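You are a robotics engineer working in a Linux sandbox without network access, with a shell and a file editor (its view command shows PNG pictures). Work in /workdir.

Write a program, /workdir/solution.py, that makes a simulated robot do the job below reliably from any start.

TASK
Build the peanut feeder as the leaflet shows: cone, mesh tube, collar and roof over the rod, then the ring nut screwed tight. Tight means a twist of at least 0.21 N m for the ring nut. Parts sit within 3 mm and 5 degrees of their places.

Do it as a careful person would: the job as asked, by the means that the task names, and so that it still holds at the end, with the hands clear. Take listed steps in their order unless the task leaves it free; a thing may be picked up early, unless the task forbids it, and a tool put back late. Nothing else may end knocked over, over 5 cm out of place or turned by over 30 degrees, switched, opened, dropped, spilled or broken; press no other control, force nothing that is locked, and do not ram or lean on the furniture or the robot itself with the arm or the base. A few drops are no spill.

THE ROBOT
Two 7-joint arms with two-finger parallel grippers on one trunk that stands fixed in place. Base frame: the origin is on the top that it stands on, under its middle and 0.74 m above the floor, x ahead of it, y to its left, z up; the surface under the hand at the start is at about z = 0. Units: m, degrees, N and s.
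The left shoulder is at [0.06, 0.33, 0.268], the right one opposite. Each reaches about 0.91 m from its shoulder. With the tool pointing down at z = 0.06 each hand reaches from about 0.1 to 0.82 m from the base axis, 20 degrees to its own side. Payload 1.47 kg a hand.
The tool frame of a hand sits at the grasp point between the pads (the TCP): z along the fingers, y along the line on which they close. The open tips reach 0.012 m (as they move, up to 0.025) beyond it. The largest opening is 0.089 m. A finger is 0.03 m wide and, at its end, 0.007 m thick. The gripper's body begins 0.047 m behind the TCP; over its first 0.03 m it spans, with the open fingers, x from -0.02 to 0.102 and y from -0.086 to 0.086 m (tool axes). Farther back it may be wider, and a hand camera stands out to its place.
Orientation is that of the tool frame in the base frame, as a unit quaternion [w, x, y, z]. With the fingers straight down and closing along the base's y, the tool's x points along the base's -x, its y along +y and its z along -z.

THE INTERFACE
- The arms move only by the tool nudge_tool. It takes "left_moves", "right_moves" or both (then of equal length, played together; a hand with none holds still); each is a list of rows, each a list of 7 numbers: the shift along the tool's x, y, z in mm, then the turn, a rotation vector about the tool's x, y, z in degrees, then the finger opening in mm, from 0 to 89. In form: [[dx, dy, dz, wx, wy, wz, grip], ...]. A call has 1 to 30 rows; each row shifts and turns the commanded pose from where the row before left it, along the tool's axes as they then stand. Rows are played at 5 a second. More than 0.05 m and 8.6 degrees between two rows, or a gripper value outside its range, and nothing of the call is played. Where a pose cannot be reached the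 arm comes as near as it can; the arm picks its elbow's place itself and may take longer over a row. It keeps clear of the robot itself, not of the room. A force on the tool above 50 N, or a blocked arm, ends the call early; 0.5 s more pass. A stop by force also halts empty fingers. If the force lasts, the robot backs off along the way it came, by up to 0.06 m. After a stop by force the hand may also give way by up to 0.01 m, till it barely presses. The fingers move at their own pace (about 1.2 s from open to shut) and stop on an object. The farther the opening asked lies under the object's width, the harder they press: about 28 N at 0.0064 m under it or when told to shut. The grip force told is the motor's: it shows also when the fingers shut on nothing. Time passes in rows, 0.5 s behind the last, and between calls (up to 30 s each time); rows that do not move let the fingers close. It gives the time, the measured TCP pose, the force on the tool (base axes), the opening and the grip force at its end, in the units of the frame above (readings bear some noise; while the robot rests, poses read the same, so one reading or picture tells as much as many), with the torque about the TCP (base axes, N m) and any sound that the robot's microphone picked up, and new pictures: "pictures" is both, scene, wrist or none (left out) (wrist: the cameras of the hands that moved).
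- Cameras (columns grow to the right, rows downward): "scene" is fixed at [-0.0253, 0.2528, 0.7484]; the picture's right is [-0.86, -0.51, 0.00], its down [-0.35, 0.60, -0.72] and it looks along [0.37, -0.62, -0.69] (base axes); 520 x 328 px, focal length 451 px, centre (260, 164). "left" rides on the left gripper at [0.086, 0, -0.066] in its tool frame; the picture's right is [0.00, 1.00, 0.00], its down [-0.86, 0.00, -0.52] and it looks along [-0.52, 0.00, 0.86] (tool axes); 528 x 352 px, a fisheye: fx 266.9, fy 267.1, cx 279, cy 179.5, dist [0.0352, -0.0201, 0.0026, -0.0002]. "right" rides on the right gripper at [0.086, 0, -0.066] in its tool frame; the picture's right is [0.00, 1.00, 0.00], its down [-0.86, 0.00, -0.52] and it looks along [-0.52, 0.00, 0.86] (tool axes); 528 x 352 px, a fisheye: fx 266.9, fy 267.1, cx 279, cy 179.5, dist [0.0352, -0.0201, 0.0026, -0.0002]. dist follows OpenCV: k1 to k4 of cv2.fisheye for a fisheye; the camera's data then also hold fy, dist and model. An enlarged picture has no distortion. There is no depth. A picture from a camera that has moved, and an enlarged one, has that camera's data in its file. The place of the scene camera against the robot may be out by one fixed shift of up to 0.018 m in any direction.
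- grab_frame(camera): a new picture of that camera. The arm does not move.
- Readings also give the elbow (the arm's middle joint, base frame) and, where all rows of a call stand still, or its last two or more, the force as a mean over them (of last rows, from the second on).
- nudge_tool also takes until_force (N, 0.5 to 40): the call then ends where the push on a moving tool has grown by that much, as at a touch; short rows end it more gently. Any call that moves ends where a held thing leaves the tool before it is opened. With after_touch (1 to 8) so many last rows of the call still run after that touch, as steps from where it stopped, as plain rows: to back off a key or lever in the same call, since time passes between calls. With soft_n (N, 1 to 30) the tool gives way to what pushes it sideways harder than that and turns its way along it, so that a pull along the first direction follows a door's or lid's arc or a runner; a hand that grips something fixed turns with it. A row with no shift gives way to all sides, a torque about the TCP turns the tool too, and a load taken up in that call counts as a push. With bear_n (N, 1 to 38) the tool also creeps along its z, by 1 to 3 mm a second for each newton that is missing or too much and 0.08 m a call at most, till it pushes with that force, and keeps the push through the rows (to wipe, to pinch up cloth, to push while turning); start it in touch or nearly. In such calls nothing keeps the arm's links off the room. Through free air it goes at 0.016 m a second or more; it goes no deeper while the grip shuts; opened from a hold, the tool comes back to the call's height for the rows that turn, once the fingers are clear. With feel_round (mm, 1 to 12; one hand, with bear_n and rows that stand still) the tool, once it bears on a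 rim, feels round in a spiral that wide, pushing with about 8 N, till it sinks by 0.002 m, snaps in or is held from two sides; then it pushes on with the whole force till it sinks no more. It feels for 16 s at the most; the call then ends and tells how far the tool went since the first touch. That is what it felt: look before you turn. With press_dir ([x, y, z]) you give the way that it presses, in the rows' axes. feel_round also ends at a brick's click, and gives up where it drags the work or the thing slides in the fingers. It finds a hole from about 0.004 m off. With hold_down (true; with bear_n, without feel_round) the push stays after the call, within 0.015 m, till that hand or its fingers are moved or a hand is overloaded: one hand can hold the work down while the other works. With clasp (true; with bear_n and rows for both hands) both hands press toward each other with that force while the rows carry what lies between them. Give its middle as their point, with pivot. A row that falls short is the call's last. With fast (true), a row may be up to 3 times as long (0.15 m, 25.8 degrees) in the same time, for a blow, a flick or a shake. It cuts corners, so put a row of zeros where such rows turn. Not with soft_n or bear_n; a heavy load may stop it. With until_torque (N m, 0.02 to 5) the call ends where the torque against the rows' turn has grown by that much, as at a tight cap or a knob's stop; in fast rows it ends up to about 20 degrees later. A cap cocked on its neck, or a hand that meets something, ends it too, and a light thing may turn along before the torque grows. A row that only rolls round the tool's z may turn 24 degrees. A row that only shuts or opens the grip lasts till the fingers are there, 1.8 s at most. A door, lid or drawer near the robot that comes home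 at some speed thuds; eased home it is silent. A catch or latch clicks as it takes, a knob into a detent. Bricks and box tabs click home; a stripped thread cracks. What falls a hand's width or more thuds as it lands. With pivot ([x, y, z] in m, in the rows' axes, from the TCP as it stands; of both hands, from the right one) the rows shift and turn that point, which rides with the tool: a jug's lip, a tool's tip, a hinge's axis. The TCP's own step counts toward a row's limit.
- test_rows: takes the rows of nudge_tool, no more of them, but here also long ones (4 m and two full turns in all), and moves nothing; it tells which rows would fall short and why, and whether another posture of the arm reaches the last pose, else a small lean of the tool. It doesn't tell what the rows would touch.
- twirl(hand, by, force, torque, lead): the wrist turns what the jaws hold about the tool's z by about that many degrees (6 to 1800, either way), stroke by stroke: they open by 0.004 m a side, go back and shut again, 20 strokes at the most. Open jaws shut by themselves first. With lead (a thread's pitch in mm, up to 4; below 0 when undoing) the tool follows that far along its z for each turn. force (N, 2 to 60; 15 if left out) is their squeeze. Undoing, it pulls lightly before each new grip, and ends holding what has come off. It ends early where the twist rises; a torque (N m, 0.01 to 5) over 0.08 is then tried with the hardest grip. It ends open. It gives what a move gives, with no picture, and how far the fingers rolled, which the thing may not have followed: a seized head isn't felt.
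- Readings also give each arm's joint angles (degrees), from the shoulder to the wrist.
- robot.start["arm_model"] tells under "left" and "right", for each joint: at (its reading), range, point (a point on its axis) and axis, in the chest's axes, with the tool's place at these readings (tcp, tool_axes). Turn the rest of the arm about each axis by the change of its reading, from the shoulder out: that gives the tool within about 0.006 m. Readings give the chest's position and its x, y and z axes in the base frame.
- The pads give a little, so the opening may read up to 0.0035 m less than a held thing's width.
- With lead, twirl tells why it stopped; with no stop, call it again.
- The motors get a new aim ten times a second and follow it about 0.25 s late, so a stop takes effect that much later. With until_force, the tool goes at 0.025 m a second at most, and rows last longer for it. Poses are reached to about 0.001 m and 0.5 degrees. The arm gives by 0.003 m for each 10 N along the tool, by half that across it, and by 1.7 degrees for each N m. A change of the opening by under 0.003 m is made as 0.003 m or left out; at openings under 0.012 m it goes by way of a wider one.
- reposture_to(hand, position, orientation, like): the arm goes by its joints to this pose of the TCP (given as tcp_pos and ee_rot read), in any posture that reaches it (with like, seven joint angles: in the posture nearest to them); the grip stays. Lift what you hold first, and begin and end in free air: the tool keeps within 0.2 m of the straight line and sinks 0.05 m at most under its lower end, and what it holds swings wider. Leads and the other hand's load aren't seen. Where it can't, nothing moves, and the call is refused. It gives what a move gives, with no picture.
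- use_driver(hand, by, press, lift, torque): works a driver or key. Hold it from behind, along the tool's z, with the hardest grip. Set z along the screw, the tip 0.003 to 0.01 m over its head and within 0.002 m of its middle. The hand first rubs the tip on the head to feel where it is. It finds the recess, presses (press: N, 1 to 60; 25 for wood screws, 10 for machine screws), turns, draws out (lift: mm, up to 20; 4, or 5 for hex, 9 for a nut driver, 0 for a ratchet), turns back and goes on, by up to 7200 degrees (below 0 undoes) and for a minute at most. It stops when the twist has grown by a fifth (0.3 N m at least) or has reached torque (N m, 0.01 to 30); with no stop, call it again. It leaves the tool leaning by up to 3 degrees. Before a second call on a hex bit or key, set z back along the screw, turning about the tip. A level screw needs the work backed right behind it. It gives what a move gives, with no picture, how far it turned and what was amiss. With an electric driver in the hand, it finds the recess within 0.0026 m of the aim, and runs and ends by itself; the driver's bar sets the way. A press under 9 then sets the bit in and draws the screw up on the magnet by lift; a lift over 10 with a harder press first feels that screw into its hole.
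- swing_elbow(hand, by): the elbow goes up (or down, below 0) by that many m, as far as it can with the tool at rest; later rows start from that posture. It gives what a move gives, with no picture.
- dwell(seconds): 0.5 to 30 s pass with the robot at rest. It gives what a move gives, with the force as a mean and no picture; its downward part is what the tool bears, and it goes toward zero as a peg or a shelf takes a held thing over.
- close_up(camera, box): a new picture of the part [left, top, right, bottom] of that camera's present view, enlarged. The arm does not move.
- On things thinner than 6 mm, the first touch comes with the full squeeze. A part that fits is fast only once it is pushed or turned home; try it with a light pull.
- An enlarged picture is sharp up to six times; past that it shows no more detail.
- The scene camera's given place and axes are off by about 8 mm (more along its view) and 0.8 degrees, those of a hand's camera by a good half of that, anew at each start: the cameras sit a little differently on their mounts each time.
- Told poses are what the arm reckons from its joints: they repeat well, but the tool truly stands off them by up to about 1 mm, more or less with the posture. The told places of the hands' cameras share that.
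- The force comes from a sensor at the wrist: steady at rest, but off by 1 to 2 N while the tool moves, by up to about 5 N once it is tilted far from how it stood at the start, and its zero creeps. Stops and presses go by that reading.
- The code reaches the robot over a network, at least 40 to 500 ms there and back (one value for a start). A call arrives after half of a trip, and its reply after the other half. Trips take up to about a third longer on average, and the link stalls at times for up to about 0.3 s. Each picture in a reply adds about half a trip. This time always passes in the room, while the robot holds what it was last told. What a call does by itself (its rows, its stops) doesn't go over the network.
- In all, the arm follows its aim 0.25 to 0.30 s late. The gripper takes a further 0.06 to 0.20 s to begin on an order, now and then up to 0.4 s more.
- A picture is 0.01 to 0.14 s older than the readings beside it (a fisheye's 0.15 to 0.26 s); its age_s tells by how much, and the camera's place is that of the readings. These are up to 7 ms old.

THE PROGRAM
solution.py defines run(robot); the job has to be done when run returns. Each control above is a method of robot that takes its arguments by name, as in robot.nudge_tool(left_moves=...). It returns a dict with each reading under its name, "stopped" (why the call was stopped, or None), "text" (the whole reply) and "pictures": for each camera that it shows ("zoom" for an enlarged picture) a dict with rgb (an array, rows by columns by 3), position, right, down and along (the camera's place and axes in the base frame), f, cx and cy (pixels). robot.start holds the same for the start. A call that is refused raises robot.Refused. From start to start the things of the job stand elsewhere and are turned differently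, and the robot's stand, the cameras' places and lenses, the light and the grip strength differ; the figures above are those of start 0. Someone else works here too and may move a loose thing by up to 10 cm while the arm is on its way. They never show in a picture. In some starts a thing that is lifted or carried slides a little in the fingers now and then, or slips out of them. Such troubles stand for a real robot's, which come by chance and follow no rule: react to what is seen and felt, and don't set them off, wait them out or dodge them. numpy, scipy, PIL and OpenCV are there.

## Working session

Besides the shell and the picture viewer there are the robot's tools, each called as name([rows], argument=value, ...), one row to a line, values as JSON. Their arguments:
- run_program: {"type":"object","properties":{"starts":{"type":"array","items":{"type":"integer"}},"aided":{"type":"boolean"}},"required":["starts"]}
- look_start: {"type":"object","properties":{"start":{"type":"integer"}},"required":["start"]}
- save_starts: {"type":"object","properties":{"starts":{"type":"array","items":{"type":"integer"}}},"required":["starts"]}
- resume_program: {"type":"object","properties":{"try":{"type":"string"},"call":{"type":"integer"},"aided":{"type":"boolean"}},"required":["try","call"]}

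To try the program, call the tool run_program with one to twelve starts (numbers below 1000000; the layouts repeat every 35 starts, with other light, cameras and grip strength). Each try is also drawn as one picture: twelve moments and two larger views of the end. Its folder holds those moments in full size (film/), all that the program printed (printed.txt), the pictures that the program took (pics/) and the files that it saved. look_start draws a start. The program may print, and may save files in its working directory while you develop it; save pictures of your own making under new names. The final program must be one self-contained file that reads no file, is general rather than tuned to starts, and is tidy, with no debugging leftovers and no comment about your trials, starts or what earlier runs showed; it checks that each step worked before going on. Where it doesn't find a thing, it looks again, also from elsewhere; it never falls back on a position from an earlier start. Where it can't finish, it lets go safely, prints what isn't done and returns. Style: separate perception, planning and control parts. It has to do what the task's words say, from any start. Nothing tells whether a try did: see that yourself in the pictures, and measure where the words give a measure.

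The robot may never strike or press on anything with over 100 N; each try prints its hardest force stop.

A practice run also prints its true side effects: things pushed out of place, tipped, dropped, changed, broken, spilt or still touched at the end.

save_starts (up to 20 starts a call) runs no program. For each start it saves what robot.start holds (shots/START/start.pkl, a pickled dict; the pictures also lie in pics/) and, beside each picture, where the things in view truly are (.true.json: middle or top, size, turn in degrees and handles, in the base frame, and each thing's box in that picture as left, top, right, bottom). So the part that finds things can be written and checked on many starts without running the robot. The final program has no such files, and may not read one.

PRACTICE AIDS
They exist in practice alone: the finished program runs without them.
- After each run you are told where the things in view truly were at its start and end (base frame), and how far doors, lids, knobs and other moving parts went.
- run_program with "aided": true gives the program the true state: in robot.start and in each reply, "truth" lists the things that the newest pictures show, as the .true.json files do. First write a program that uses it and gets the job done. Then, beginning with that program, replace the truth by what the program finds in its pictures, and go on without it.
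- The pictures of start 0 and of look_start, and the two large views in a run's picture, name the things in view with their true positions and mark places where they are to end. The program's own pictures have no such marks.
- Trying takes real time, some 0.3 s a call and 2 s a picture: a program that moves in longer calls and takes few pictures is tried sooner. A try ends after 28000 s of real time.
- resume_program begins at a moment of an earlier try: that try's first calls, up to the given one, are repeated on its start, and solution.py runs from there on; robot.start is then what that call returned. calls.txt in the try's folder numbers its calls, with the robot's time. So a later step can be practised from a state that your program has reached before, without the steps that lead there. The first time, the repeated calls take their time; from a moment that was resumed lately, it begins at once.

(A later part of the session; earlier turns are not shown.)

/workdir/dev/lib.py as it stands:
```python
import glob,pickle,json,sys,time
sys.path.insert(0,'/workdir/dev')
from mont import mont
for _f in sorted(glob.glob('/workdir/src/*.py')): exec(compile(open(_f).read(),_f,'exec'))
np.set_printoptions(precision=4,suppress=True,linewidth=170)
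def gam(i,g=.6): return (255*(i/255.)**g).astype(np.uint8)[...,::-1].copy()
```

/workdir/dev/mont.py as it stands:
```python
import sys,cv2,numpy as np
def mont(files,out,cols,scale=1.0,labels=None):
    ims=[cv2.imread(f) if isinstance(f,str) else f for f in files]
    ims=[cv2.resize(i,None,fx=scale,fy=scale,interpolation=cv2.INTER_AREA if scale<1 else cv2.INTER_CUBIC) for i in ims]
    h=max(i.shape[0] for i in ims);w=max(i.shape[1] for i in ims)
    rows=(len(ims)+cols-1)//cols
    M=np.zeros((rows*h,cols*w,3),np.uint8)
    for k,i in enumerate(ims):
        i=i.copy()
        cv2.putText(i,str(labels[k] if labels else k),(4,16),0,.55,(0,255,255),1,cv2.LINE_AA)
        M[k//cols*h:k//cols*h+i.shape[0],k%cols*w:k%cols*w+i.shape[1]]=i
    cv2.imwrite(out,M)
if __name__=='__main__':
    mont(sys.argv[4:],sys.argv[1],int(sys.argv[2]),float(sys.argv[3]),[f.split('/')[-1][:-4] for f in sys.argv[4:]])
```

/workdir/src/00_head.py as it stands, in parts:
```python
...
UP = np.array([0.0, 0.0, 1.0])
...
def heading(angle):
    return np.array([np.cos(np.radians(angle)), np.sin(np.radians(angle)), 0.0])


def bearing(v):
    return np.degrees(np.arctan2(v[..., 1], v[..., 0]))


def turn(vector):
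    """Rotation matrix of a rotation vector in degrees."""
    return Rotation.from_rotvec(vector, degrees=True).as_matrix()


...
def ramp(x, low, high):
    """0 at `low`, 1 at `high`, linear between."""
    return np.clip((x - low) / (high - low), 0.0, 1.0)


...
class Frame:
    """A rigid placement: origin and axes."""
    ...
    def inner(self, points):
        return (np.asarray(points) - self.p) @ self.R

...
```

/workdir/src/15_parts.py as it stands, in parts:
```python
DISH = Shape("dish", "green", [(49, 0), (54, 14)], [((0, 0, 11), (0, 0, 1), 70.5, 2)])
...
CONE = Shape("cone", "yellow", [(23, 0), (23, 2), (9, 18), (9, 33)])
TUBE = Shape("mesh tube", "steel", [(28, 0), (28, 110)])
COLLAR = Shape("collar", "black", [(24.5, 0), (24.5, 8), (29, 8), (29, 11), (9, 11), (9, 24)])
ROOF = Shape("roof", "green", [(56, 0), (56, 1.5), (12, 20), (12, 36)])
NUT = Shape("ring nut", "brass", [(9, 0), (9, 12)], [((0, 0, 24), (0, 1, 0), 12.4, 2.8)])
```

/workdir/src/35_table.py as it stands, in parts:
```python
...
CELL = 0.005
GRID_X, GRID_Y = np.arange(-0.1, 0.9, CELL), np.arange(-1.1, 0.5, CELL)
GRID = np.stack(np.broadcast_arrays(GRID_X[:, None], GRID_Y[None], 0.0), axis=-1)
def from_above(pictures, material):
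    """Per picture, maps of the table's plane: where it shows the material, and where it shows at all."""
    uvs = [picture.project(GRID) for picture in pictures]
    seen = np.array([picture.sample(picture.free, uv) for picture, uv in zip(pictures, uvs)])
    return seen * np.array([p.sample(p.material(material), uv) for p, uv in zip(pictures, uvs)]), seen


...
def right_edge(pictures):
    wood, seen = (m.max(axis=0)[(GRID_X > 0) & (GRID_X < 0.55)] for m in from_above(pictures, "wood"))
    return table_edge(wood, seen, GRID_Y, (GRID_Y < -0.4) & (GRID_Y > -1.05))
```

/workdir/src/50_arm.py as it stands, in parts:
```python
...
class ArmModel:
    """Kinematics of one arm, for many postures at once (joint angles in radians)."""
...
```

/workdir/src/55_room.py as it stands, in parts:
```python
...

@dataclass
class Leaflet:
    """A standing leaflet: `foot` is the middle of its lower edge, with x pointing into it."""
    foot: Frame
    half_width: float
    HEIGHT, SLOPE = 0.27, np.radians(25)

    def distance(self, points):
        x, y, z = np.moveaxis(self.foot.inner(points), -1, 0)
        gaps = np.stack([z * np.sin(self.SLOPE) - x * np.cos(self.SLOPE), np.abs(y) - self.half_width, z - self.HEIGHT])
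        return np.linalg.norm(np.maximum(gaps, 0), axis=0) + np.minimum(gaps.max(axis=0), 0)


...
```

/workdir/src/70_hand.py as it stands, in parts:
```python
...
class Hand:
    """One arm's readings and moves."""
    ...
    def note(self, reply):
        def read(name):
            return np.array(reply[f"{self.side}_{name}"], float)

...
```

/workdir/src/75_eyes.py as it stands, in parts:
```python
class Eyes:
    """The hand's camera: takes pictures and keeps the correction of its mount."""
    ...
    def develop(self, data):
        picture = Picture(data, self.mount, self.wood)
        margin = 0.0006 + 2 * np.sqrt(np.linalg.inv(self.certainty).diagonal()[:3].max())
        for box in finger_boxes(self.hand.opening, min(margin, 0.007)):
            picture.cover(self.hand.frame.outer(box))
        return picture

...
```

run_program(starts=[22,27,12,7,14,8,19,34,6,25,1,29], aided=true)

```text
start 22: the program ran to its end; ended at 19 s after 7 calls; force stops 0; side effects: none; picture: runs/016_start22/film.png
truly, at the start (base frame, m): feeder dish middle [0.188, -0.229, 0.079], turned 88.0 degrees; feeder cone middle [0.146, 0.026, 0.017], turned 166.0 degrees; mesh tube middle [0.23, -0.018, 0.055], turned 65.0 degrees; tube collar middle [0.42, -0.115, 0.012], turned 1.0 degrees; feeder roof middle [0.386, -0.282, 0.018], turned 1.0 degrees; ring nut middle [0.165, -0.382, 0.007], turned -149.0 degrees; peanut feeder leaflet middle [0.599, -0.05, 0.133], turned -90.0 degrees
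truly, at the end (base frame, m): feeder dish middle [0.188, -0.229, 0.079], turned 88.0 degrees; feeder cone middle [0.146, 0.026, 0.017], turned 166.0 degrees; mesh tube middle [0.23, -0.018, 0.055], turned 65.0 degrees; tube collar middle [0.42, -0.115, 0.012], turned 1.0 degrees; feeder roof middle [0.386, -0.282, 0.018], turned 1.0 degrees; ring nut middle [0.165, -0.382, 0.007], turned -149.0 degrees; bending jig leaflet middle [0.589, 0.5, 0.133], turned -90.0 degrees; peanut feeder leaflet middle [0.599, -0.05, 0.133], turned -90.0 degrees
[1]  p [349.6, 330.2, 358.7, 200.0, -0.2] F [0.2, -0.1, 0.1] T [0.01, 0.03, 0.0] w 0.0889 0.1 |  []
route 184 [0.019   inf]
[2] travelled p [260.5, -299.1, 378.4, -90.2, -31.2] F [0.2, 0.1, 0.1] T [0.03, 0.0, -0.03] w 0.0889 0.0 |  []
[-23. -59.  34. 132.  -3. 100.  86.]
route 168 [0.08  inf]
[4] travelled p [385.9, -187.5, 378.7, -49.8, -30.9] F [0.4, 0.0, 0.1] T [0.01, 0.03, -0.03] w 0.0889 0.0 |  []
[-16. -41.  41. 124.  -3.  77.  70.]
route 68 [0.067   inf]
[6] travelled p [280.1, 79.7, 366.9, 90.1, -9.7] F [0.0, -0.3, -0.3] T [0.04, 0.0, 0.0] w 0.0889 0.0 |  []
[ 26. -11.  30. 107.  11.  75. -36.]

start 27: the program ran to its end; ended at 21 s after 7 calls; force stops 0; side effects: none; picture: runs/016_start27/film.png
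truly, at the start (base frame, m): feeder dish middle [0.277, -0.544, 0.079], turned 16.0 degrees; feeder cone middle [0.054, -0.421, 0.017], turned -17.0 degrees; mesh tube middle [0.286, -0.285, 0.055], turned -43.0 degrees; tube collar middle [0.214, -0.4, 0.012], turned -167.0 degrees; feeder roof middle [0.057, -0.547, 0.018], turned 103.0 degrees; ring nut middle [0.398, -0.75, 0.007], turned -11.0 degrees; bending jig leaflet middle [0.539, 0.15, 0.133], turned -90.0 degrees; peanut feeder leaflet middle [0.507, -0.395, 0.133], turned -84.0 degrees; brass roller middle [0.35, 0.286, 0.028], turned -90.0 degrees; brass roller middle [0.285, 0.286, 0.028], turned -90.0 degrees; bending pin middle [0.215, 0.258, 0.028], turned -90.0 degrees
truly, at the end (base frame, m): feeder dish middle [0.277, -0.544, 0.079], turned 16.0 degrees; feeder cone middle [0.054, -0.421, 0.017], turned -17.0 degrees; mesh tube middle [0.286, -0.285, 0.055], turned -43.0 degrees; tube collar middle [0.214, -0.4, 0.012], turned -167.0 degrees; feeder roof middle [0.057, -0.547, 0.018], turned 103.0 degrees; ring nut middle [0.398, -0.75, 0.007], turned -11.0 degrees; brass roller middle [0.35, 0.286, 0.028], turned -90.0 degrees; brass roller middle [0.285, 0.286, 0.028], turned -90.0 degrees; bow former middle [0.335, 0.41, 0.028], turned -90.0 degrees; wire guide middle [0.26, 0.405, 0.025], turned -90.0 degrees; bending pin middle [0.215, 0.308, 0.028], turned -90.0 degrees; bending pin middle [0.215, 0.258, 0.028], turned -90.0 degrees; stop block middle [0.2, 0.405, 0.025], turned -90.0 degrees; bending jig leaflet middle [0.539, 0.15, 0.133], turned -90.0 degrees
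[1]  p [349.4, 329.9, 359.6, 200.1, 0.1] F [0.1, 0.1, 0.1] T [0.0, 0.01, 0.0] w 0.0888 0.1 |  []
route 182 [0.017   inf]
[2] travelled p [260.5, -645.7, 378.5, -90.1, -30.9] F [0.1, -0.3, -0.2] T [0.02, 0.01, -0.01] w 0.0888 0.1 |  []
[-54. -40.   6. 136. -18.  60.  47.]
route 192 [0.086   inf]
[4] travelled p [322.2, -391.0, 379.2, 0.1, -31.3] F [-0.2, 0.0, 0.0] T [0.0, -0.02, 0.0] w 0.0888 0.0 |  []
[ -6. -68.  -8. 150.  -2.  67. -11.]
route 192 [0.086   inf]
[6] travelled p [279.7, -56.5, 378.7, 90.0, -30.8] F [0.0, -0.1, -0.2] T [0.03, 0.0, 0.01] w 0.0888 0.0 |  []
[ 47. -42.  -7. 137.  20.  66. -54.]

start 12: the program ran to its end; ended at 18 s after 7 calls; force stops 0; side effects: none; picture: runs/016_start12/film.png
truly, at the start (base frame, m): feeder dish middle [0.295, -0.16, 0.079], turned -155.0 degrees; feeder cone middle [0.534, 0.125, 0.017], turned 123.0 degrees; mesh tube middle [0.222, -0.002, 0.055], turned -141.0 degrees; tube collar middle [0.241, -0.404, 0.012], turned -36.0 degrees; feeder roof middle [0.373, -0.375, 0.018], turned 85.0 degrees; ring nut middle [0.223, -0.316, 0.007], turned -114.0 degrees; peanut feeder leaflet middle [0.564, -0.159, 0.133], turned -87.0 degrees
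truly, at the end (base frame, m): feeder dish middle [0.295, -0.16, 0.079], turned -155.0 degrees; feeder cone middle [0.534, 0.125, 0.017], turned 123.0 degrees; mesh tube middle [0.222, -0.002, 0.055], turned -141.0 degrees; tube collar middle [0.241, -0.404, 0.012], turned -36.0 degrees; feeder roof middle [0.373, -0.375, 0.018], turned 85.0 degrees; ring nut middle [0.223, -0.316, 0.007], turned -114.0 degrees; bending pin middle [0.315, 0.558, 0.028], turned -90.0 degrees; bending jig leaflet middle [0.639, 0.45, 0.133], turned -90.0 degrees; brass roller middle [0.385, 0.586, 0.028], turned -90.0 degrees; brass roller middle [0.45, 0.586, 0.028], turned -90.0 degrees; bending pin middle [0.315, 0.608, 0.028], turned -90.0 degrees; peanut feeder leaflet middle [0.564, -0.159, 0.133], turned -87.0 degrees
[1]  p [349.0, 330.2, 359.2, 200.1, 0.3] F [-0.3, 0.1, 0.0] T [-0.02, -0.03, 0.0] w 0.0888 0.0 |  []
route 154 [0.013   inf]
[2] travelled p [260.3, -344.2, 377.7, -89.9, -31.0] F [0.5, -0.4, 0.1] T [0.06, 0.04, -0.04] w 0.0888 0.1 |  []
[-25. -61.  29. 136.  -6.  96.  80.]
route 168 [0.044   inf]
[4] travelled p [444.5, -241.3, 378.6, -0.0, -20.0] F [0.2, 0.1, -0.7] T [-0.02, 0.0, -0.01] w 0.0888 0.1 |  []
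[  6. -32.   8. 128.  -0.  64.  13.]
route 96 [0.045   inf]
[6] travelled p [279.7, 14.8, 380.7, 89.7, -20.0] F [-0.4, 0.2, -0.1] T [-0.03, -0.05, -0.04] w 0.0888 0.2 |  []
[ 41. -26.   8. 122.  18.  70. -46.]

start 7: the program ran to its end; ended at 18 s after 7 calls; force stops 0; side effects: none; picture: runs/016_start7/film.png
truly, at the start (base frame, m): feeder dish middle [0.295, -0.325, 0.079], turned -94.0 degrees; feeder cone middle [0.244, -0.12, 0.017], turned 39.0 degrees; mesh tube middle [0.451, -0.135, 0.055], turned 35.0 degrees; tube collar middle [0.139, -0.492, 0.012], turned 28.0 degrees; feeder roof middle [0.332, -0.603, 0.018], turned -115.0 degrees; ring nut middle [0.179, -0.405, 0.007], turned -168.0 degrees; bending jig leaflet middle [0.539, 0.25, 0.133], turned -90.0 degrees; peanut feeder leaflet middle [0.521, -0.42, 0.133], turned -90.0 degrees
truly, at the end (base frame, m): feeder dish middle [0.295, -0.325, 0.079], turned -94.0 degrees; feeder cone middle [0.244, -0.12, 0.017], turned 39.0 degrees; mesh tube middle [0.451, -0.135, 0.055], turned 35.0 degrees; tube collar middle [0.139, -0.492, 0.012], turned 28.0 degrees; feeder roof middle [0.332, -0.603, 0.018], turned -115.0 degrees; ring nut middle [0.179, -0.405, 0.007], turned -168.0 degrees; brass roller middle [0.35, 0.386, 0.028], turned -90.0 degrees; bending jig leaflet middle [0.539, 0.25, 0.133], turned -90.0 degrees; brass roller middle [0.285, 0.386, 0.028], turned -90.0 degrees; bending pin middle [0.215, 0.358, 0.028], turned -90.0 degrees; bending pin middle [0.215, 0.408, 0.028], turned -90.0 degrees; bow former middle [0.335, 0.51, 0.028], turned -90.0 degrees; wire guide middle [0.26, 0.505, 0.025], turned -90.0 degrees; stop block middle [0.2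, 0.505, 0.025], turned -90.0 degrees
[1]  p [349.6, 329.8, 359.2, 199.9, -0.1] F [0.1, 0.1, -0.2] T [-0.01, 0.01, 0.0] w 0.0887 0.0 |  []
route 112 [0.023   inf]
[2] travelled p [259.9, -543.0, 378.4, -89.9, -30.8] F [-0.1, -0.1, 0.1] T [0.01, -0.01, 0.0] w 0.0887 0.1 |  []
[-49. -54.  13. 142. -14.  72.  53.]
route 192 [0.062   inf]
[4] travelled p [321.2, -340.9, 378.2, 0.1, -31.0] F [0.0, 0.2, 0.3] T [-0.04, 0.02, -0.02] w 0.0887 0.1 |  []
[ -0. -70.  -2. 150.  -1.  68.  -1.]
route 192 [0.083   inf]
[6] travelled p [281.0, -59.8, 379.4, 89.9, -30.9] F [0.0, 0.0, -0.2] T [0.01, 0.0, 0.01] w 0.0887 0.0 |  []
[ 50. -43. -10. 137.  17.  65. -52.]

start 14: the program ran to its end; ended at 18 s after 7 calls; force stops 0; side effects: none; picture: runs/016_start14/film.png
truly, at the start (base frame, m): feeder dish middle [0.423, -0.56, 0.079], turned 43.0 degrees; feeder cone middle [0.339, -0.069, 0.017], turned -52.0 degrees; mesh tube middle [0.213, -0.197, 0.055], turned -116.0 degrees; tube collar middle [0.326, -0.234, 0.012], turned -90.0 degrees; feeder roof middle [0.208, -0.325, 0.018], turned -13.0 degrees; ring nut middle [0.415, -0.287, 0.007], turned 43.0 degrees; peanut feeder leaflet middle [0.617, -0.224, 0.133], turned -89.0 degrees
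truly, at the end (base frame, m): feeder dish middle [0.423, -0.56, 0.079], turned 43.0 degrees; feeder cone middle [0.339, -0.069, 0.017], turned -52.0 degrees; mesh tube middle [0.213, -0.197, 0.055], turned -116.0 degrees; tube collar middle [0.326, -0.234, 0.012], turned -90.0 degrees; feeder roof middle [0.208, -0.325, 0.018], turned -13.0 degrees; ring nut middle [0.415, -0.287, 0.007], turned 43.0 degrees; bending pin middle [0.315, 0.458, 0.028], turned -90.0 degrees; brass roller middle [0.385, 0.486, 0.028], turned -90.0 degrees; bending pin middle [0.315, 0.508, 0.028], turned -90.0 degrees; brass roller middle [0.45, 0.486, 0.028], turned -90.0 degrees; bending jig leaflet middle [0.639, 0.35, 0.133], turned -90.0 degrees; wire guide middle [0.36, 0.605, 0.025], turned -90.0 degrees; stop block middle [0.3, 0.605, 0.025], turned -90.0 degrees; bow former middle [0.435, 0.61, 0.028], turned -90.0 degrees
[1]  p [349.1, 329.9, 360.8, 199.9, 0.1] F [-0.1, 0.1, -0.1] T [-0.01, -0.01, 0.01] w 0.0887 0.2 |  []
route 180 [0.069   inf]
[2] travelled p [260.5, -439.0, 378.3, -90.0, -30.7] F [0.8, -0.2, 0.4] T [0.04, 0.1, -0.06] w 0.0887 0.1 |  []
[-27. -59.  16. 141. -15.  87.  72.]
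route 188 [0.059   inf]
[4] travelled p [321.6, -288.2, 378.4, -0.2, -31.0] F [-0.7, -0.3, 0.5] T [0.03, -0.05, 0.02] w 0.0887 0.1 |  []
[ 16. -68.   0. 150.  -9.  69.  17.]
route 100 [0.042   inf]
[6] travelled p [278.5, -58.4, 378.3, 90.2, -31.0] F [-0.5, -0.2, 0.6] T [-0.02, -0.06, -0.04] w 0.0887 0.0 |  []
[ 60. -45. -16. 138.  11.  63. -47.]

start 8: the program ran to its end; ended at 18 s after 7 calls; force stops 0; side effects: none; picture: runs/016_start8/film.png
truly, at the start (base frame, m): feeder dish middle [0.382, -0.354, 0.079], turned -53.0 degrees; feeder cone middle [0.133, -0.081, 0.017], turned 33.0 degrees; mesh tube middle [0.34, -0.163, 0.055], turned -151.0 degrees; tube collar middle [0.193, -0.516, 0.012], turned 90.0 degrees; feeder roof middle [0.353, -0.584, 0.018], turned 163.0 degrees; ring nut middle [0.454, -0.707, 0.007], turned 50.0 degrees; peanut feeder leaflet middle [0.609, -0.32, 0.133], turned -88.0 degrees; bending jig leaflet middle [0.639, 0.25, 0.133], turned -90.0 degrees
truly, at the end (base frame, m): feeder dish middle [0.382, -0.354, 0.079], turned -53.0 degrees; feeder cone middle [0.133, -0.081, 0.017], turned 33.0 degrees; mesh tube middle [0.34, -0.163, 0.055], turned -151.0 degrees; tube collar middle [0.193, -0.516, 0.012], turned 90.0 degrees; feeder roof middle [0.353, -0.584, 0.018], turned 163.0 degrees; ring nut middle [0.454, -0.707, 0.007], turned 50.0 degrees; bending pin middle [0.315, 0.358, 0.028], turned -90.0 degrees; brass roller middle [0.385, 0.386, 0.028], turned -90.0 degrees; bending pin middle [0.315, 0.408, 0.028], turned -90.0 degrees; brass roller middle [0.45, 0.386, 0.028], turned -90.0 degrees; wire guide middle [0.36, 0.505, 0.025], turned -90.0 degrees; stop block middle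 [0.3, 0.505, 0.025], turned -90.0 degrees; bow former middle [0.435, 0.51, 0.028], turned -90.0 degrees; bending jig leaflet middle [0.639, 0.25, 0.133], turned -90.0 degrees
[1]  p [349.2, 330.3, 360.6, 200.0, -0.1] F [0.1, 0.3, 0.4] T [-0.04, 0.02, 0.0] w 0.0887 0.0 |  []
route 144 [0.049   inf]
[2] travelled p [260.3, -552.7, 378.0, -89.8, -31.0] F [0.1, 0.2, -0.1] T [0.0, 0.03, -0.04] w 0.0887 0.0 |  []
[-37. -51.   6. 141. -22.  73.  60.]
route 192 [0.083   inf]
[4] travelled p [321.1, -346.5, 379.6, 0.0, -31.1] F [0.5, -0.7, 0.0] T [0.14, 0.08, 0.04] w 0.0887 0.1 |  []
[  8. -70.  -6. 150.  -9.  69.   5.]
route 192 [0.084   inf]
[6] travelled p [280.6, -60.2, 379.9, 89.7, -31.3] F [-0.3, 0.0, 0.0] T [-0.02, -0.06, -0.01] w 0.0887 0.0 |  []
[ 62. -45. -17. 138.  10.  63. -46.]

start 19: the program ran to its end; ended at 18 s after 7 calls; force stops 0; side effects: none; picture: runs/016_start19/film.png
truly, at the start (base frame, m): feeder dish middle [0.432, -0.309, 0.079], turned 1.0 degrees; feeder cone middle [0.382, -0.177, 0.017], turned 85.0 degrees; mesh tube middle [0.258, -0.226, 0.055], turned 5.0 degrees; tube collar middle [0.144, -0.419, 0.012], turned 163.0 degrees; feeder roof middle [0.334, -0.483, 0.018], turned 177.0 degrees; ring nut middle [0.177, -0.269, 0.007], turned -163.0 degrees; peanut feeder leaflet middle [0.632, -0.302, 0.133], turned -86.0 degrees
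truly, at the end (base frame, m): feeder dish middle [0.432, -0.309, 0.079], turned 1.0 degrees; feeder cone middle [0.382, -0.177, 0.017], turned 85.0 degrees; mesh tube middle [0.258, -0.226, 0.055], turned 5.0 degrees; tube collar middle [0.144, -0.419, 0.012], turned 163.0 degrees; feeder roof middle [0.334, -0.483, 0.018], turned 177.0 degrees; ring nut middle [0.177, -0.269, 0.007], turned -163.0 degrees; bending pin middle [0.315, 0.458, 0.028], turned -90.0 degrees; brass roller middle [0.385, 0.486, 0.028], turned -90.0 degrees; bending pin middle [0.315, 0.508, 0.028], turned -90.0 degrees; brass roller middle [0.45, 0.486, 0.028], turned -90.0 degrees; bending jig leaflet middle [0.639, 0.35, 0.133], turned -90.0 degrees; wire guide middle [0.36, 0.605, 0.025], turned -90.0 degrees; stop block middle [0.3, 0.605, 0.025], turned -90.0 degrees; bow former middle [0.435, 0.61, 0.028], turned -90.0 degrees
[1]  p [349.6, 330.0, 358.9, 199.8, 0.2] F [-0.1, -0.2, 0.3] T [0.03, -0.01, 0.0] w 0.089 0.1 |  []
route 180 [0.058   inf]
[2] travelled p [259.7, -447.6, 377.9, -90.1, -30.7] F [0.4, 0.0, -0.7] T [-0.05, 0.05, -0.02] w 0.089 0.0 |  []
[-36. -61.  19. 142. -11.  85.  65.]
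route 192 [0.062   inf]
[4] travelled p [320.4, -293.6, 378.2, 0.2, -30.9] F [0.3, -0.4, 0.2] T [0.04, 0.06, 0.01] w 0.089 0.0 |  []
[  9. -69.   2. 150.  -4.  68.  11.]
route 136 [0.059   inf]
[6] travelled p [280.1, -59.8, 378.2, 89.9, -30.9] F [0.0, -0.1, 0.9] T [-0.06, 0.01, -0.02] w 0.089 0.1 |  []
[ 55. -44. -13. 138.  14.  64. -50.]

start 34: the program ran to its end; ended at 20 s after 7 calls; force stops 0; side effects: none; picture: runs/016_start34/film.png
truly, at the start (base frame, m): feeder dish middle [0.243, -0.356, 0.079], turned 160.0 degrees; feeder cone middle [0.269, -0.147, 0.017], turned 93.0 degrees; mesh tube middle [0.093, -0.161, 0.055], turned 109.0 degrees; tube collar middle [0.367, -0.515, 0.012], turned 102.0 degrees; feeder roof middle [0.243, -0.553, 0.018], turned -19.0 degrees; ring nut middle [0.433, -0.598, 0.007], turned 119.0 degrees; peanut feeder leaflet middle [0.568, -0.221, 0.133], turned -94.0 degrees
truly, at the end (base frame, m): feeder dish middle [0.243, -0.356, 0.079], turned 160.0 degrees; feeder cone middle [0.269, -0.147, 0.017], turned 93.0 degrees; mesh tube middle [0.093, -0.161, 0.055], turned 109.0 degrees; tube collar middle [0.367, -0.515, 0.012], turned 102.0 degrees; feeder roof middle [0.243, -0.553, 0.018], turned -19.0 degrees; ring nut middle [0.433, -0.598, 0.007], turned 119.0 degrees; bending jig leaflet middle [0.589, 0.35, 0.133], turned -90.0 degrees; bending pin middle [0.265, 0.458, 0.028], turned -90.0 degrees; brass roller middle [0.335, 0.486, 0.028], turned -90.0 degrees; brass roller middle [0.4, 0.486, 0.028], turned -90.0 degrees; bending pin middle [0.265, 0.508, 0.028], turned -90.0 degrees; wire guide middle [0.31, 0.605, 0.025], turned -90.0 degrees; bow former middle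 [0.385, 0.61, 0.028], turned -90.0 degrees; peanut feeder leaflet middle [0.568, -0.221, 0.133], turned -94.0 degrees; stop block middle [0.25, 0.605, 0.025], turned -90.0 degrees
[1]  p [349.8, 329.9, 360.1, 200.1, -0.1] F [-0.2, 0.0, 0.2] T [0.02, -0.02, 0.0] w 0.0889 0.1 |  []
route 180 [0.065   inf]
[2] travelled p [260.0, -448.6, 377.7, -90.0, -30.7] F [0.9, 0.2, 0.3] T [0.0, 0.1, -0.06] w 0.0889 0.0 |  []
[-24. -58.  14. 141. -18.  87.  74.]
route 188 [0.057   inf]
[4] travelled p [320.6, -294.2, 378.1, 0.3, -31.0] F [1.4, 0.8, -0.7] T [-0.1, 0.13, -0.06] w 0.0889 0.0 |  []
[ 18. -69.  -2. 150. -12.  69.  18.]
route 112 [0.046   inf]
[6] travelled p [281.0, -59.1, 377.9, 89.6, -31.1] F [0.5, 0.3, -0.3] T [-0.02, 0.06, 0.03] w 0.0889 0.1 |  []
[ 65. -46. -19. 138.   7.  62. -43.]

start 6: the program ran to its end; ended at 20 s after 7 calls; force stops 0; side effects: none; picture: runs/016_start6/film.png
truly, at the start (base frame, m): feeder dish middle [0.299, -0.196, 0.079], turned -92.0 degrees; feeder cone middle [0.359, -0.058, 0.017], turned 55.0 degrees; mesh tube middle [0.082, -0.092, 0.055], turned 175.0 degrees; tube collar middle [0.198, -0.455, 0.012], turned 146.0 degrees; feeder roof middle [0.363, -0.453, 0.018], turned -46.0 degrees; ring nut middle [0.298, -0.321, 0.007], turned -93.0 degrees; peanut feeder leaflet middle [0.585, -0.191, 0.133], turned -89.0 degrees
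truly, at the end (base frame, m): feeder dish middle [0.299, -0.196, 0.079], turned -92.0 degrees; feeder cone middle [0.359, -0.058, 0.017], turned 55.0 degrees; mesh tube middle [0.082, -0.092, 0.055], turned 175.0 degrees; tube collar middle [0.198, -0.455, 0.012], turned 146.0 degrees; feeder roof middle [0.363, -0.453, 0.018], turned -46.0 degrees; ring nut middle [0.298, -0.321, 0.007], turned -93.0 degrees; bending jig leaflet middle [0.589, 0.4, 0.133], turned -90.0 degrees; bending pin middle [0.265, 0.508, 0.028], turned -90.0 degrees; brass roller middle [0.335, 0.536, 0.028], turned -90.0 degrees; brass roller middle [0.4, 0.536, 0.028], turned -90.0 degrees; bending pin middle [0.265, 0.558, 0.028], turned -90.0 degrees
[1]  p [349.2, 329.5, 360.0, 199.9, 0.1] F [0.4, -0.1, 0.1] T [0.01, 0.05, 0.01] w 0.0887 0.0 |  []
route 180 [0.015   inf]
[2] travelled p [260.7, -387.8, 378.5, -90.0, -30.8] F [0.0, -0.4, 0.0] T [0.06, -0.01, -0.02] w 0.0887 0.0 |  []
[-26. -60.  23. 138. -10.  93.  76.]
route 182 [0.06  inf]
[4] travelled p [319.8, -263.7, 377.4, 0.1, -31.3] F [-0.3, 0.2, -0.2] T [0.01, -0.04, -0.04] w 0.0887 0.1 |  []
[  8. -68.   8. 150.   1.  67.  12.]
route 80 [0.053   inf]
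[6] travelled p [280.5, 13.2, 378.9, 89.9, -19.8] F [-0.7, -0.1, -0.1] T [0.01, -0.1, -0.04] w 0.0887 0.1 |  []
[ 43. -26.   6. 122.  17.  69. -45.]

start 25: the program ran to its end; ended at 18 s after 7 calls; force stops 0; side effects: none; picture: runs/016_start25/film.png
truly, at the start (base frame, m): feeder dish middle [0.349, -0.166, 0.079], turned -67.0 degrees; feeder cone middle [0.422, -0.02, 0.017], turned 122.0 degrees; mesh tube middle [0.499, -0.209, 0.055], turned -98.0 degrees; tube collar middle [0.253, -0.322, 0.012], turned -82.0 degrees; feeder roof middle [0.184, -0.496, 0.018], turned 149.0 degrees; ring nut middle [0.433, -0.428, 0.007], turned -47.0 degrees; peanut feeder leaflet middle [0.645, -0.241, 0.133], turned -91.0 degrees
truly, at the end (base frame, m): feeder dish middle [0.349, -0.166, 0.079], turned -67.0 degrees; feeder cone middle [0.422, -0.02, 0.017], turned 122.0 degrees; mesh tube middle [0.499, -0.209, 0.055], turned -98.0 degrees; tube collar middle [0.253, -0.322, 0.012], turned -82.0 degrees; feeder roof middle [0.184, -0.496, 0.018], turned 149.0 degrees; ring nut middle [0.433, -0.428, 0.007], turned -47.0 degrees; bending pin middle [0.315, 0.458, 0.028], turned -90.0 degrees; brass roller middle [0.385, 0.486, 0.028], turned -90.0 degrees; bending pin middle [0.315, 0.508, 0.028], turned -90.0 degrees; brass roller middle [0.45, 0.486, 0.028], turned -90.0 degrees; bending jig leaflet middle [0.639, 0.35, 0.133], turned -90.0 degrees; wire guide middle [0.36, 0.605, 0.025], turned -90.0 degrees; stop block middle [0.3, 0.605, 0.025], turned -90.0 degrees; bow former middle [0.435, 0.61, 0.028], turned -90.0 degrees
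[1]  p [349.9, 330.2, 360.2, 200.1, 0.3] F [0.2, 0.0, -0.2] T [0.0, 0.03, 0.01] w 0.0888 0.1 |  []
route 180 [0.07  inf]
[2] travelled p [261.1, -448.0, 378.0, -89.8, -31.2] F [0.0, 0.1, 0.0] T [-0.01, 0.0, 0.0] w 0.0888 0.1 |  []
[-28. -59.  16. 141. -16.  86.  71.]
route 192 [0.07  inf]
[4] travelled p [321.2, -292.9, 379.7, -0.2, -30.9] F [0.1, 0.0, -0.3] T [0.01, -0.02, 0.0] w 0.0888 0.0 |  []
[ 15. -68.  -1. 149.  -9.  69.  16.]
route 120 [0.042   inf]
[6] travelled p [278.7, -59.3, 378.3, 90.1, -31.0] F [-0.3, -0.1, -0.2] T [0.03, -0.03, -0.02] w 0.0888 0.1 |  []
[ 63. -46. -18. 138.   8.  63. -45.]

start 1: the program ran to its end; ended at 18 s after 7 calls; force stops 0; side effects: none; picture: runs/016_start1/film.png
truly, at the start (base frame, m): feeder dish middle [0.298, -0.292, 0.079], turned -55.0 degrees; feeder cone middle [0.292, -0.075, 0.017], turned 49.0 degrees; mesh tube middle [0.142, -0.151, 0.055], turned 20.0 degrees; tube collar middle [0.073, -0.434, 0.012], turned -168.0 degrees; feeder roof middle [0.469, -0.511, 0.018], turned 169.0 degrees; ring nut middle [0.443, -0.356, 0.007], turned -176.0 degrees; peanut feeder leaflet middle [0.629, -0.206, 0.133], turned -94.0 degrees
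truly, at the end (base frame, m): feeder dish middle [0.298, -0.292, 0.079], turned -55.0 degrees; feeder cone middle [0.292, -0.075, 0.017], turned 49.0 degrees; mesh tube middle [0.142, -0.151, 0.055], turned 20.0 degrees; tube collar middle [0.073, -0.434, 0.012], turned -168.0 degrees; feeder roof middle [0.469, -0.511, 0.018], turned 169.0 degrees; ring nut middle [0.443, -0.356, 0.007], turned -176.0 degrees; bending pin middle [0.315, 0.458, 0.028], turned -90.0 degrees; brass roller middle [0.385, 0.486, 0.028], turned -90.0 degrees; bending pin middle [0.315, 0.508, 0.028], turned -90.0 degrees; brass roller middle [0.45, 0.486, 0.028], turned -90.0 degrees; bending jig leaflet middle [0.639, 0.35, 0.133], turned -90.0 degrees; wire guide middle [0.36, 0.605, 0.025], turned -90.0 degrees; stop block middle [0.3, 0.605, 0.025], turned -90.0 degrees; bow former middle [0.435, 0.61, 0.028], turned -90.0 degrees
[1]  p [350.1, 330.1, 360.2, 199.9, -0.1] F [0.1, -0.3, 0.0] T [0.06, 0.01, 0.01] w 0.0888 0.0 |  []
route 180 [0.058   inf]
[2] travelled p [260.2, -443.1, 378.6, -89.9, -30.9] F [0.4, 0.3, 0.0] T [0.0, 0.03, -0.05] w 0.0888 0.0 |  []
[-30. -60.  17. 141. -14.  86.  70.]
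route 192 [0.073   inf]
[4] travelled p [320.5, -291.4, 378.0, 0.1, -31.2] F [-0.9, -0.1, -0.8] T [0.03, -0.23, 0.0] w 0.0888 0.0 |  []
[ 14. -69.   0. 150.  -7.  68.  15.]
route 120 [0.041   inf]
[6] travelled p [281.4, -59.2, 378.5, 89.9, -31.3] F [0.1, 0.2, 0.6] T [-0.08, 0.03, 0.03] w 0.0888 0.2 |  []
[ 60. -45. -16. 138.  11.  63. -47.]

start 29: the program ran to its end; ended at 19 s after 7 calls; force stops 0; side effects: none; picture: runs/016_start29/film.png
truly, at the start (base frame, m): feeder dish middle [0.433, -0.102, 0.079], turned -100.0 degrees; feeder cone middle [0.214, 0.003, 0.017], turned -72.0 degrees; mesh tube middle [0.473, 0.037, 0.055], turned 86.0 degrees; tube collar middle [0.218, -0.108, 0.012], turned -107.0 degrees; feeder roof middle [0.335, -0.314, 0.018], turned 81.0 degrees; ring nut middle [0.205, -0.309, 0.007], turned -150.0 degrees; peanut feeder leaflet middle [0.638, -0.144, 0.133], turned -91.0 degrees
truly, at the end (base frame, m): feeder dish middle [0.433, -0.102, 0.079], turned -100.0 degrees; feeder cone middle [0.214, 0.003, 0.017], turned -72.0 degrees; mesh tube middle [0.473, 0.037, 0.055], turned 86.0 degrees; tube collar middle [0.218, -0.108, 0.012], turned -107.0 degrees; feeder roof middle [0.335, -0.314, 0.018], turned 81.0 degrees; ring nut middle [0.205, -0.309, 0.007], turned -150.0 degrees; bending pin middle [0.315, 0.558, 0.028], turned -90.0 degrees; bending jig leaflet middle [0.639, 0.45, 0.133], turned -90.0 degrees; brass roller middle [0.385, 0.586, 0.028], turned -90.0 degrees; brass roller middle [0.45, 0.586, 0.028], turned -90.0 degrees; bending pin middle [0.315, 0.608, 0.028], turned -90.0 degrees
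[1]  p [350.5, 330.3, 360.2, 199.9, -0.0] F [0.4, -0.1, 0.2] T [0.02, 0.09, 0.0] w 0.0888 0.1 |  []
route 184 [0.041   inf]
[2] travelled p [260.7, -343.3, 379.2, -90.0, -30.8] F [0.0, -0.2, -0.3] T [0.01, 0.01, 0.01] w 0.0888 0.1 |  []
[-22. -59.  27. 135.  -8.  97.  83.]
route 166 [0.041   inf]
[4] travelled p [444.0, -239.7, 379.1, 0.0, -20.2] F [0.0, -0.1, -0.1] T [0.04, 0.0, 0.01] w 0.0888 0.0 |  []
[  8. -32.   6. 128.  -2.  64.  15.]
route 92 [0.04  inf]
[6] travelled p [278.5, 13.7, 380.3, 89.9, -20.2] F [-0.1, 0.1, -0.1] T [-0.01, -0.01, -0.02] w 0.0888 0.0 |  []
[ 44. -27.   6. 123.  17.  69. -45.]
```

```bash
cd /workdir && python3 - <<'E'
p='src/55_room.py'; s=open(p).read()
a=s.index('@dataclass\nclass Leaflet'); b=s.index('@dataclass\nclass Room')
leaf='''@dataclass
class Leaflet:
    """A standing leaflet: `foot` is the middle of its lower edge, with x pointing into it."""
    foot: Frame
    half_width: float = 0.215
    HEIGHT, SLOPE = 0.27, np.radians(25)

    def distance(self, points):
        x, y, z = np.moveaxis(self.foot.inner(points), -1, 0)
        gaps = np.stack([z * np.sin(self.SLOPE) - x * np.cos(self.SLOPE), np.abs(y) - self.half_width, z - self.HEIGHT])
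        return np.linalg.norm(np.maximum(gaps, 0), axis=0) + np.minimum(gaps.max(axis=0), 0)
'''
s=s[:a]+s[b:]; open(p,'w').write(s)
open('src/35_table.py','a').write('''

def front_edge(pictures):
    wood, seen = (m.max(axis=0).T[:, ::-1] for m in from_above(pictures, "wood"))
    for i in np.flatnonzero((wood > 0.6).sum(axis=0) * CELL > 0.05):
        return min(GRID_X[::-1][i], 0.8)
    return None


'''+leaf+'''

def find_leaflets(pictures):
    """Leaflets show as a straight edge with wood before it and paper behind it."""
    wood = from_above(pictures, "wood")[0].max(axis=0)
    paper = from_above(pictures, "paper")[0].max(axis=0) * (1 - wood)
    edge = np.roll(wood, 2, axis=0) * np.roll(cv2.dilate(paper, np.ones((3, 1))), -2, axis=0)
    edge *= ramp(np.roll(cv2.blur(wood, (1, 16)), -9, axis=0), 0.5, 0.2) * (GRID_X > 0.3)[:, None]
    turns, reach = np.arange(-16, 17), int(Leaflet.half_width / CELL)
    scores = []
    for angle in turns:
        line = np.zeros((2 * reach + 1, 2 * reach + 1), np.float32)
        line[reach] = 1 / len(line)
        scores.append(cv2.filter2D(edge, -1, cv2.warpAffine(
            line, cv2.getRotationMatrix2D((reach, reach), float(angle), 1), line.shape), borderType=cv2.BORDER_CONSTANT))
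    scores, leaflets = np.array(scores), []
    while scores.max() > 0.3:
        k, i, j = np.unravel_index(scores.argmax(), scores.shape)
        leaflets.append(Leaflet(Frame(GRID[i, j] - [CELL, 0, 0], turn(turns[k] * UP)),
                                Leaflet.half_width + 0.4 * max(0.9 - scores.max(), 0)))
        scores[:, :, np.abs(GRID_Y - GRID_Y[j]) < 1.8 * Leaflet.half_width] = 0
    return leaflets
''')
E
cat > dev/sv.py <<'E'
exec(open('/workdir/dev/lib.py').read())
NAMES={'feeder dish':DISH,'feeder cone':CONE,'mesh tube':TUBE,'tube collar':COLLAR,'feeder roof':ROOF,'ring nut':NUT}
class Rb: pass
def load(path):
    log=pickle.load(open(path+'/log.pkl','rb')); rb=Rb(); rb.start=log[0][2]
    h=Hand(rb,'right',ArmModel(rb.start,'right')); eyes=Eyes(rb,h); pics=[]; T={}
    for n,kw,r in log:
        if 'right_tcp_pos' in r: h.note(r)
        if n=='grab_frame': pics.append(eyes.develop(r['pictures']['right']))
        for t in r.get('truth',[]): T.setdefault(NAMES.get(t['name'],t['name']),t)
    return eyes,pics,T
RUNS=sorted(glob.glob('/workdir/runs/016_*'))
E
cat > dev/t_map.py <<'E'
exec(open('/workdir/dev/sv.py').read())
ims=[]
for run in RUNS:
    eyes,pics,T=load(run); L=find_leaflets(pics)
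    print(run[-7:],round(right_edge(pics),3),round(front_edge(pics),3),[(l.foot.p[:2].round(3).tolist(),round(bearing(l.foot.R[:,0])),round(l.half_width,3)) for l in L],'|',[((np.array(t['centre'])-heading(t['yaw']+90)*.0965)[:2].round(3).tolist(),t['yaw']+90) for k,t in T.items() if isinstance(k,str) and 'leaf' in k])
    w,seen=from_above(pics,'wood'); im=np.dstack([w.max(0),w.sum(0)/(seen.sum(0)+.01),seen.sum(0)/3])
    ims.append((im[::-1,::-1]*255).astype(np.uint8)[:,:300].copy())
mont(ims,'dev/a.png',4,1.25,[r[-2:] for r in RUNS])
E
rm -f dev/a.png; python3 dev/t_map.py
```

```text
_start1 -0.648 0.8 [([0.53, -0.2], -5, 0.215), ([0.55, 0.305], 2, np.float32(0.273))] | [([0.533, -0.199], -4.0), ([0.542, 0.35], 0.0)]
start12 -0.548 0.745 [([0.455, -0.155], 2, 0.215), ([0.53, 0.455], 4, np.float32(0.342)), ([0.74, -0.545], 2, np.float32(0.44))] | [([0.468, -0.164], 3.0), ([0.542, 0.45], 0.0)]
start14 -0.648 0.745 [([0.515, -0.225], -1, 0.215), ([0.54, 0.275], 1, np.float32(0.262))] | [([0.521, -0.226], 1.0), ([0.542, 0.35], 0.0)]
start19 -0.648 0.745 [([0.53, -0.305], 4, 0.215), ([0.535, 0.365], 1, np.float32(0.279))] | [([0.536, -0.309], 4.0), ([0.542, 0.35], 0.0)]
start22 -0.498 0.7 [([0.495, -0.05], 2, 0.215)] | [([0.502, -0.05], 0.0), ([0.492, 0.5], 0.0)]
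start25 -0.643 0.74 [([0.545, -0.245], 0, np.float32(0.23)), ([0.54, 0.36], 1, np.float32(0.254))] | [([0.549, -0.239], -1.0), ([0.542, 0.35], 0.0)]
start27 -0.848 0.72 [([0.44, 0.165], 2, 0.215), ([0.405, -0.405], 3, 0.215), ([0.64, -0.805], -1, np.float32(0.451))] | [([0.442, 0.15], 0.0), ([0.411, -0.405], 6.0)]
start29 -0.548 0.75 [([0.535, -0.145], 0, 0.215), ([0.535, 0.28], 2, np.float32(0.336))] | [([0.542, -0.142], -1.0), ([0.542, 0.45], 0.0)]
start34 -0.648 0.695 [([0.465, -0.215], -3, 0.215), ([0.49, 0.36], -1, np.float32(0.263))] | [([0.472, -0.214], -4.0), ([0.492, 0.35], 0.0)]
_start6 -0.598 0.69 [([0.485, -0.19], 1, 0.215), ([0.495, 0.315], -1, np.float32(0.296))] | [([0.489, -0.193], 1.0), ([0.492, 0.4], 0.0)]
_start7 -0.748 0.645 [([0.425, -0.42], 0, 0.215), ([0.44, 0.225], -1, np.float32(0.216))] | [([0.442, 0.25], 0.0), ([0.424, -0.42], 0.0)]
_start8 -0.748 0.755 [([0.51, -0.315], 3, 0.215), ([0.535, 0.27], 2, np.float32(0.232))] | [([0.513, -0.323], 2.0), ([0.542, 0.25], 0.0)]
```

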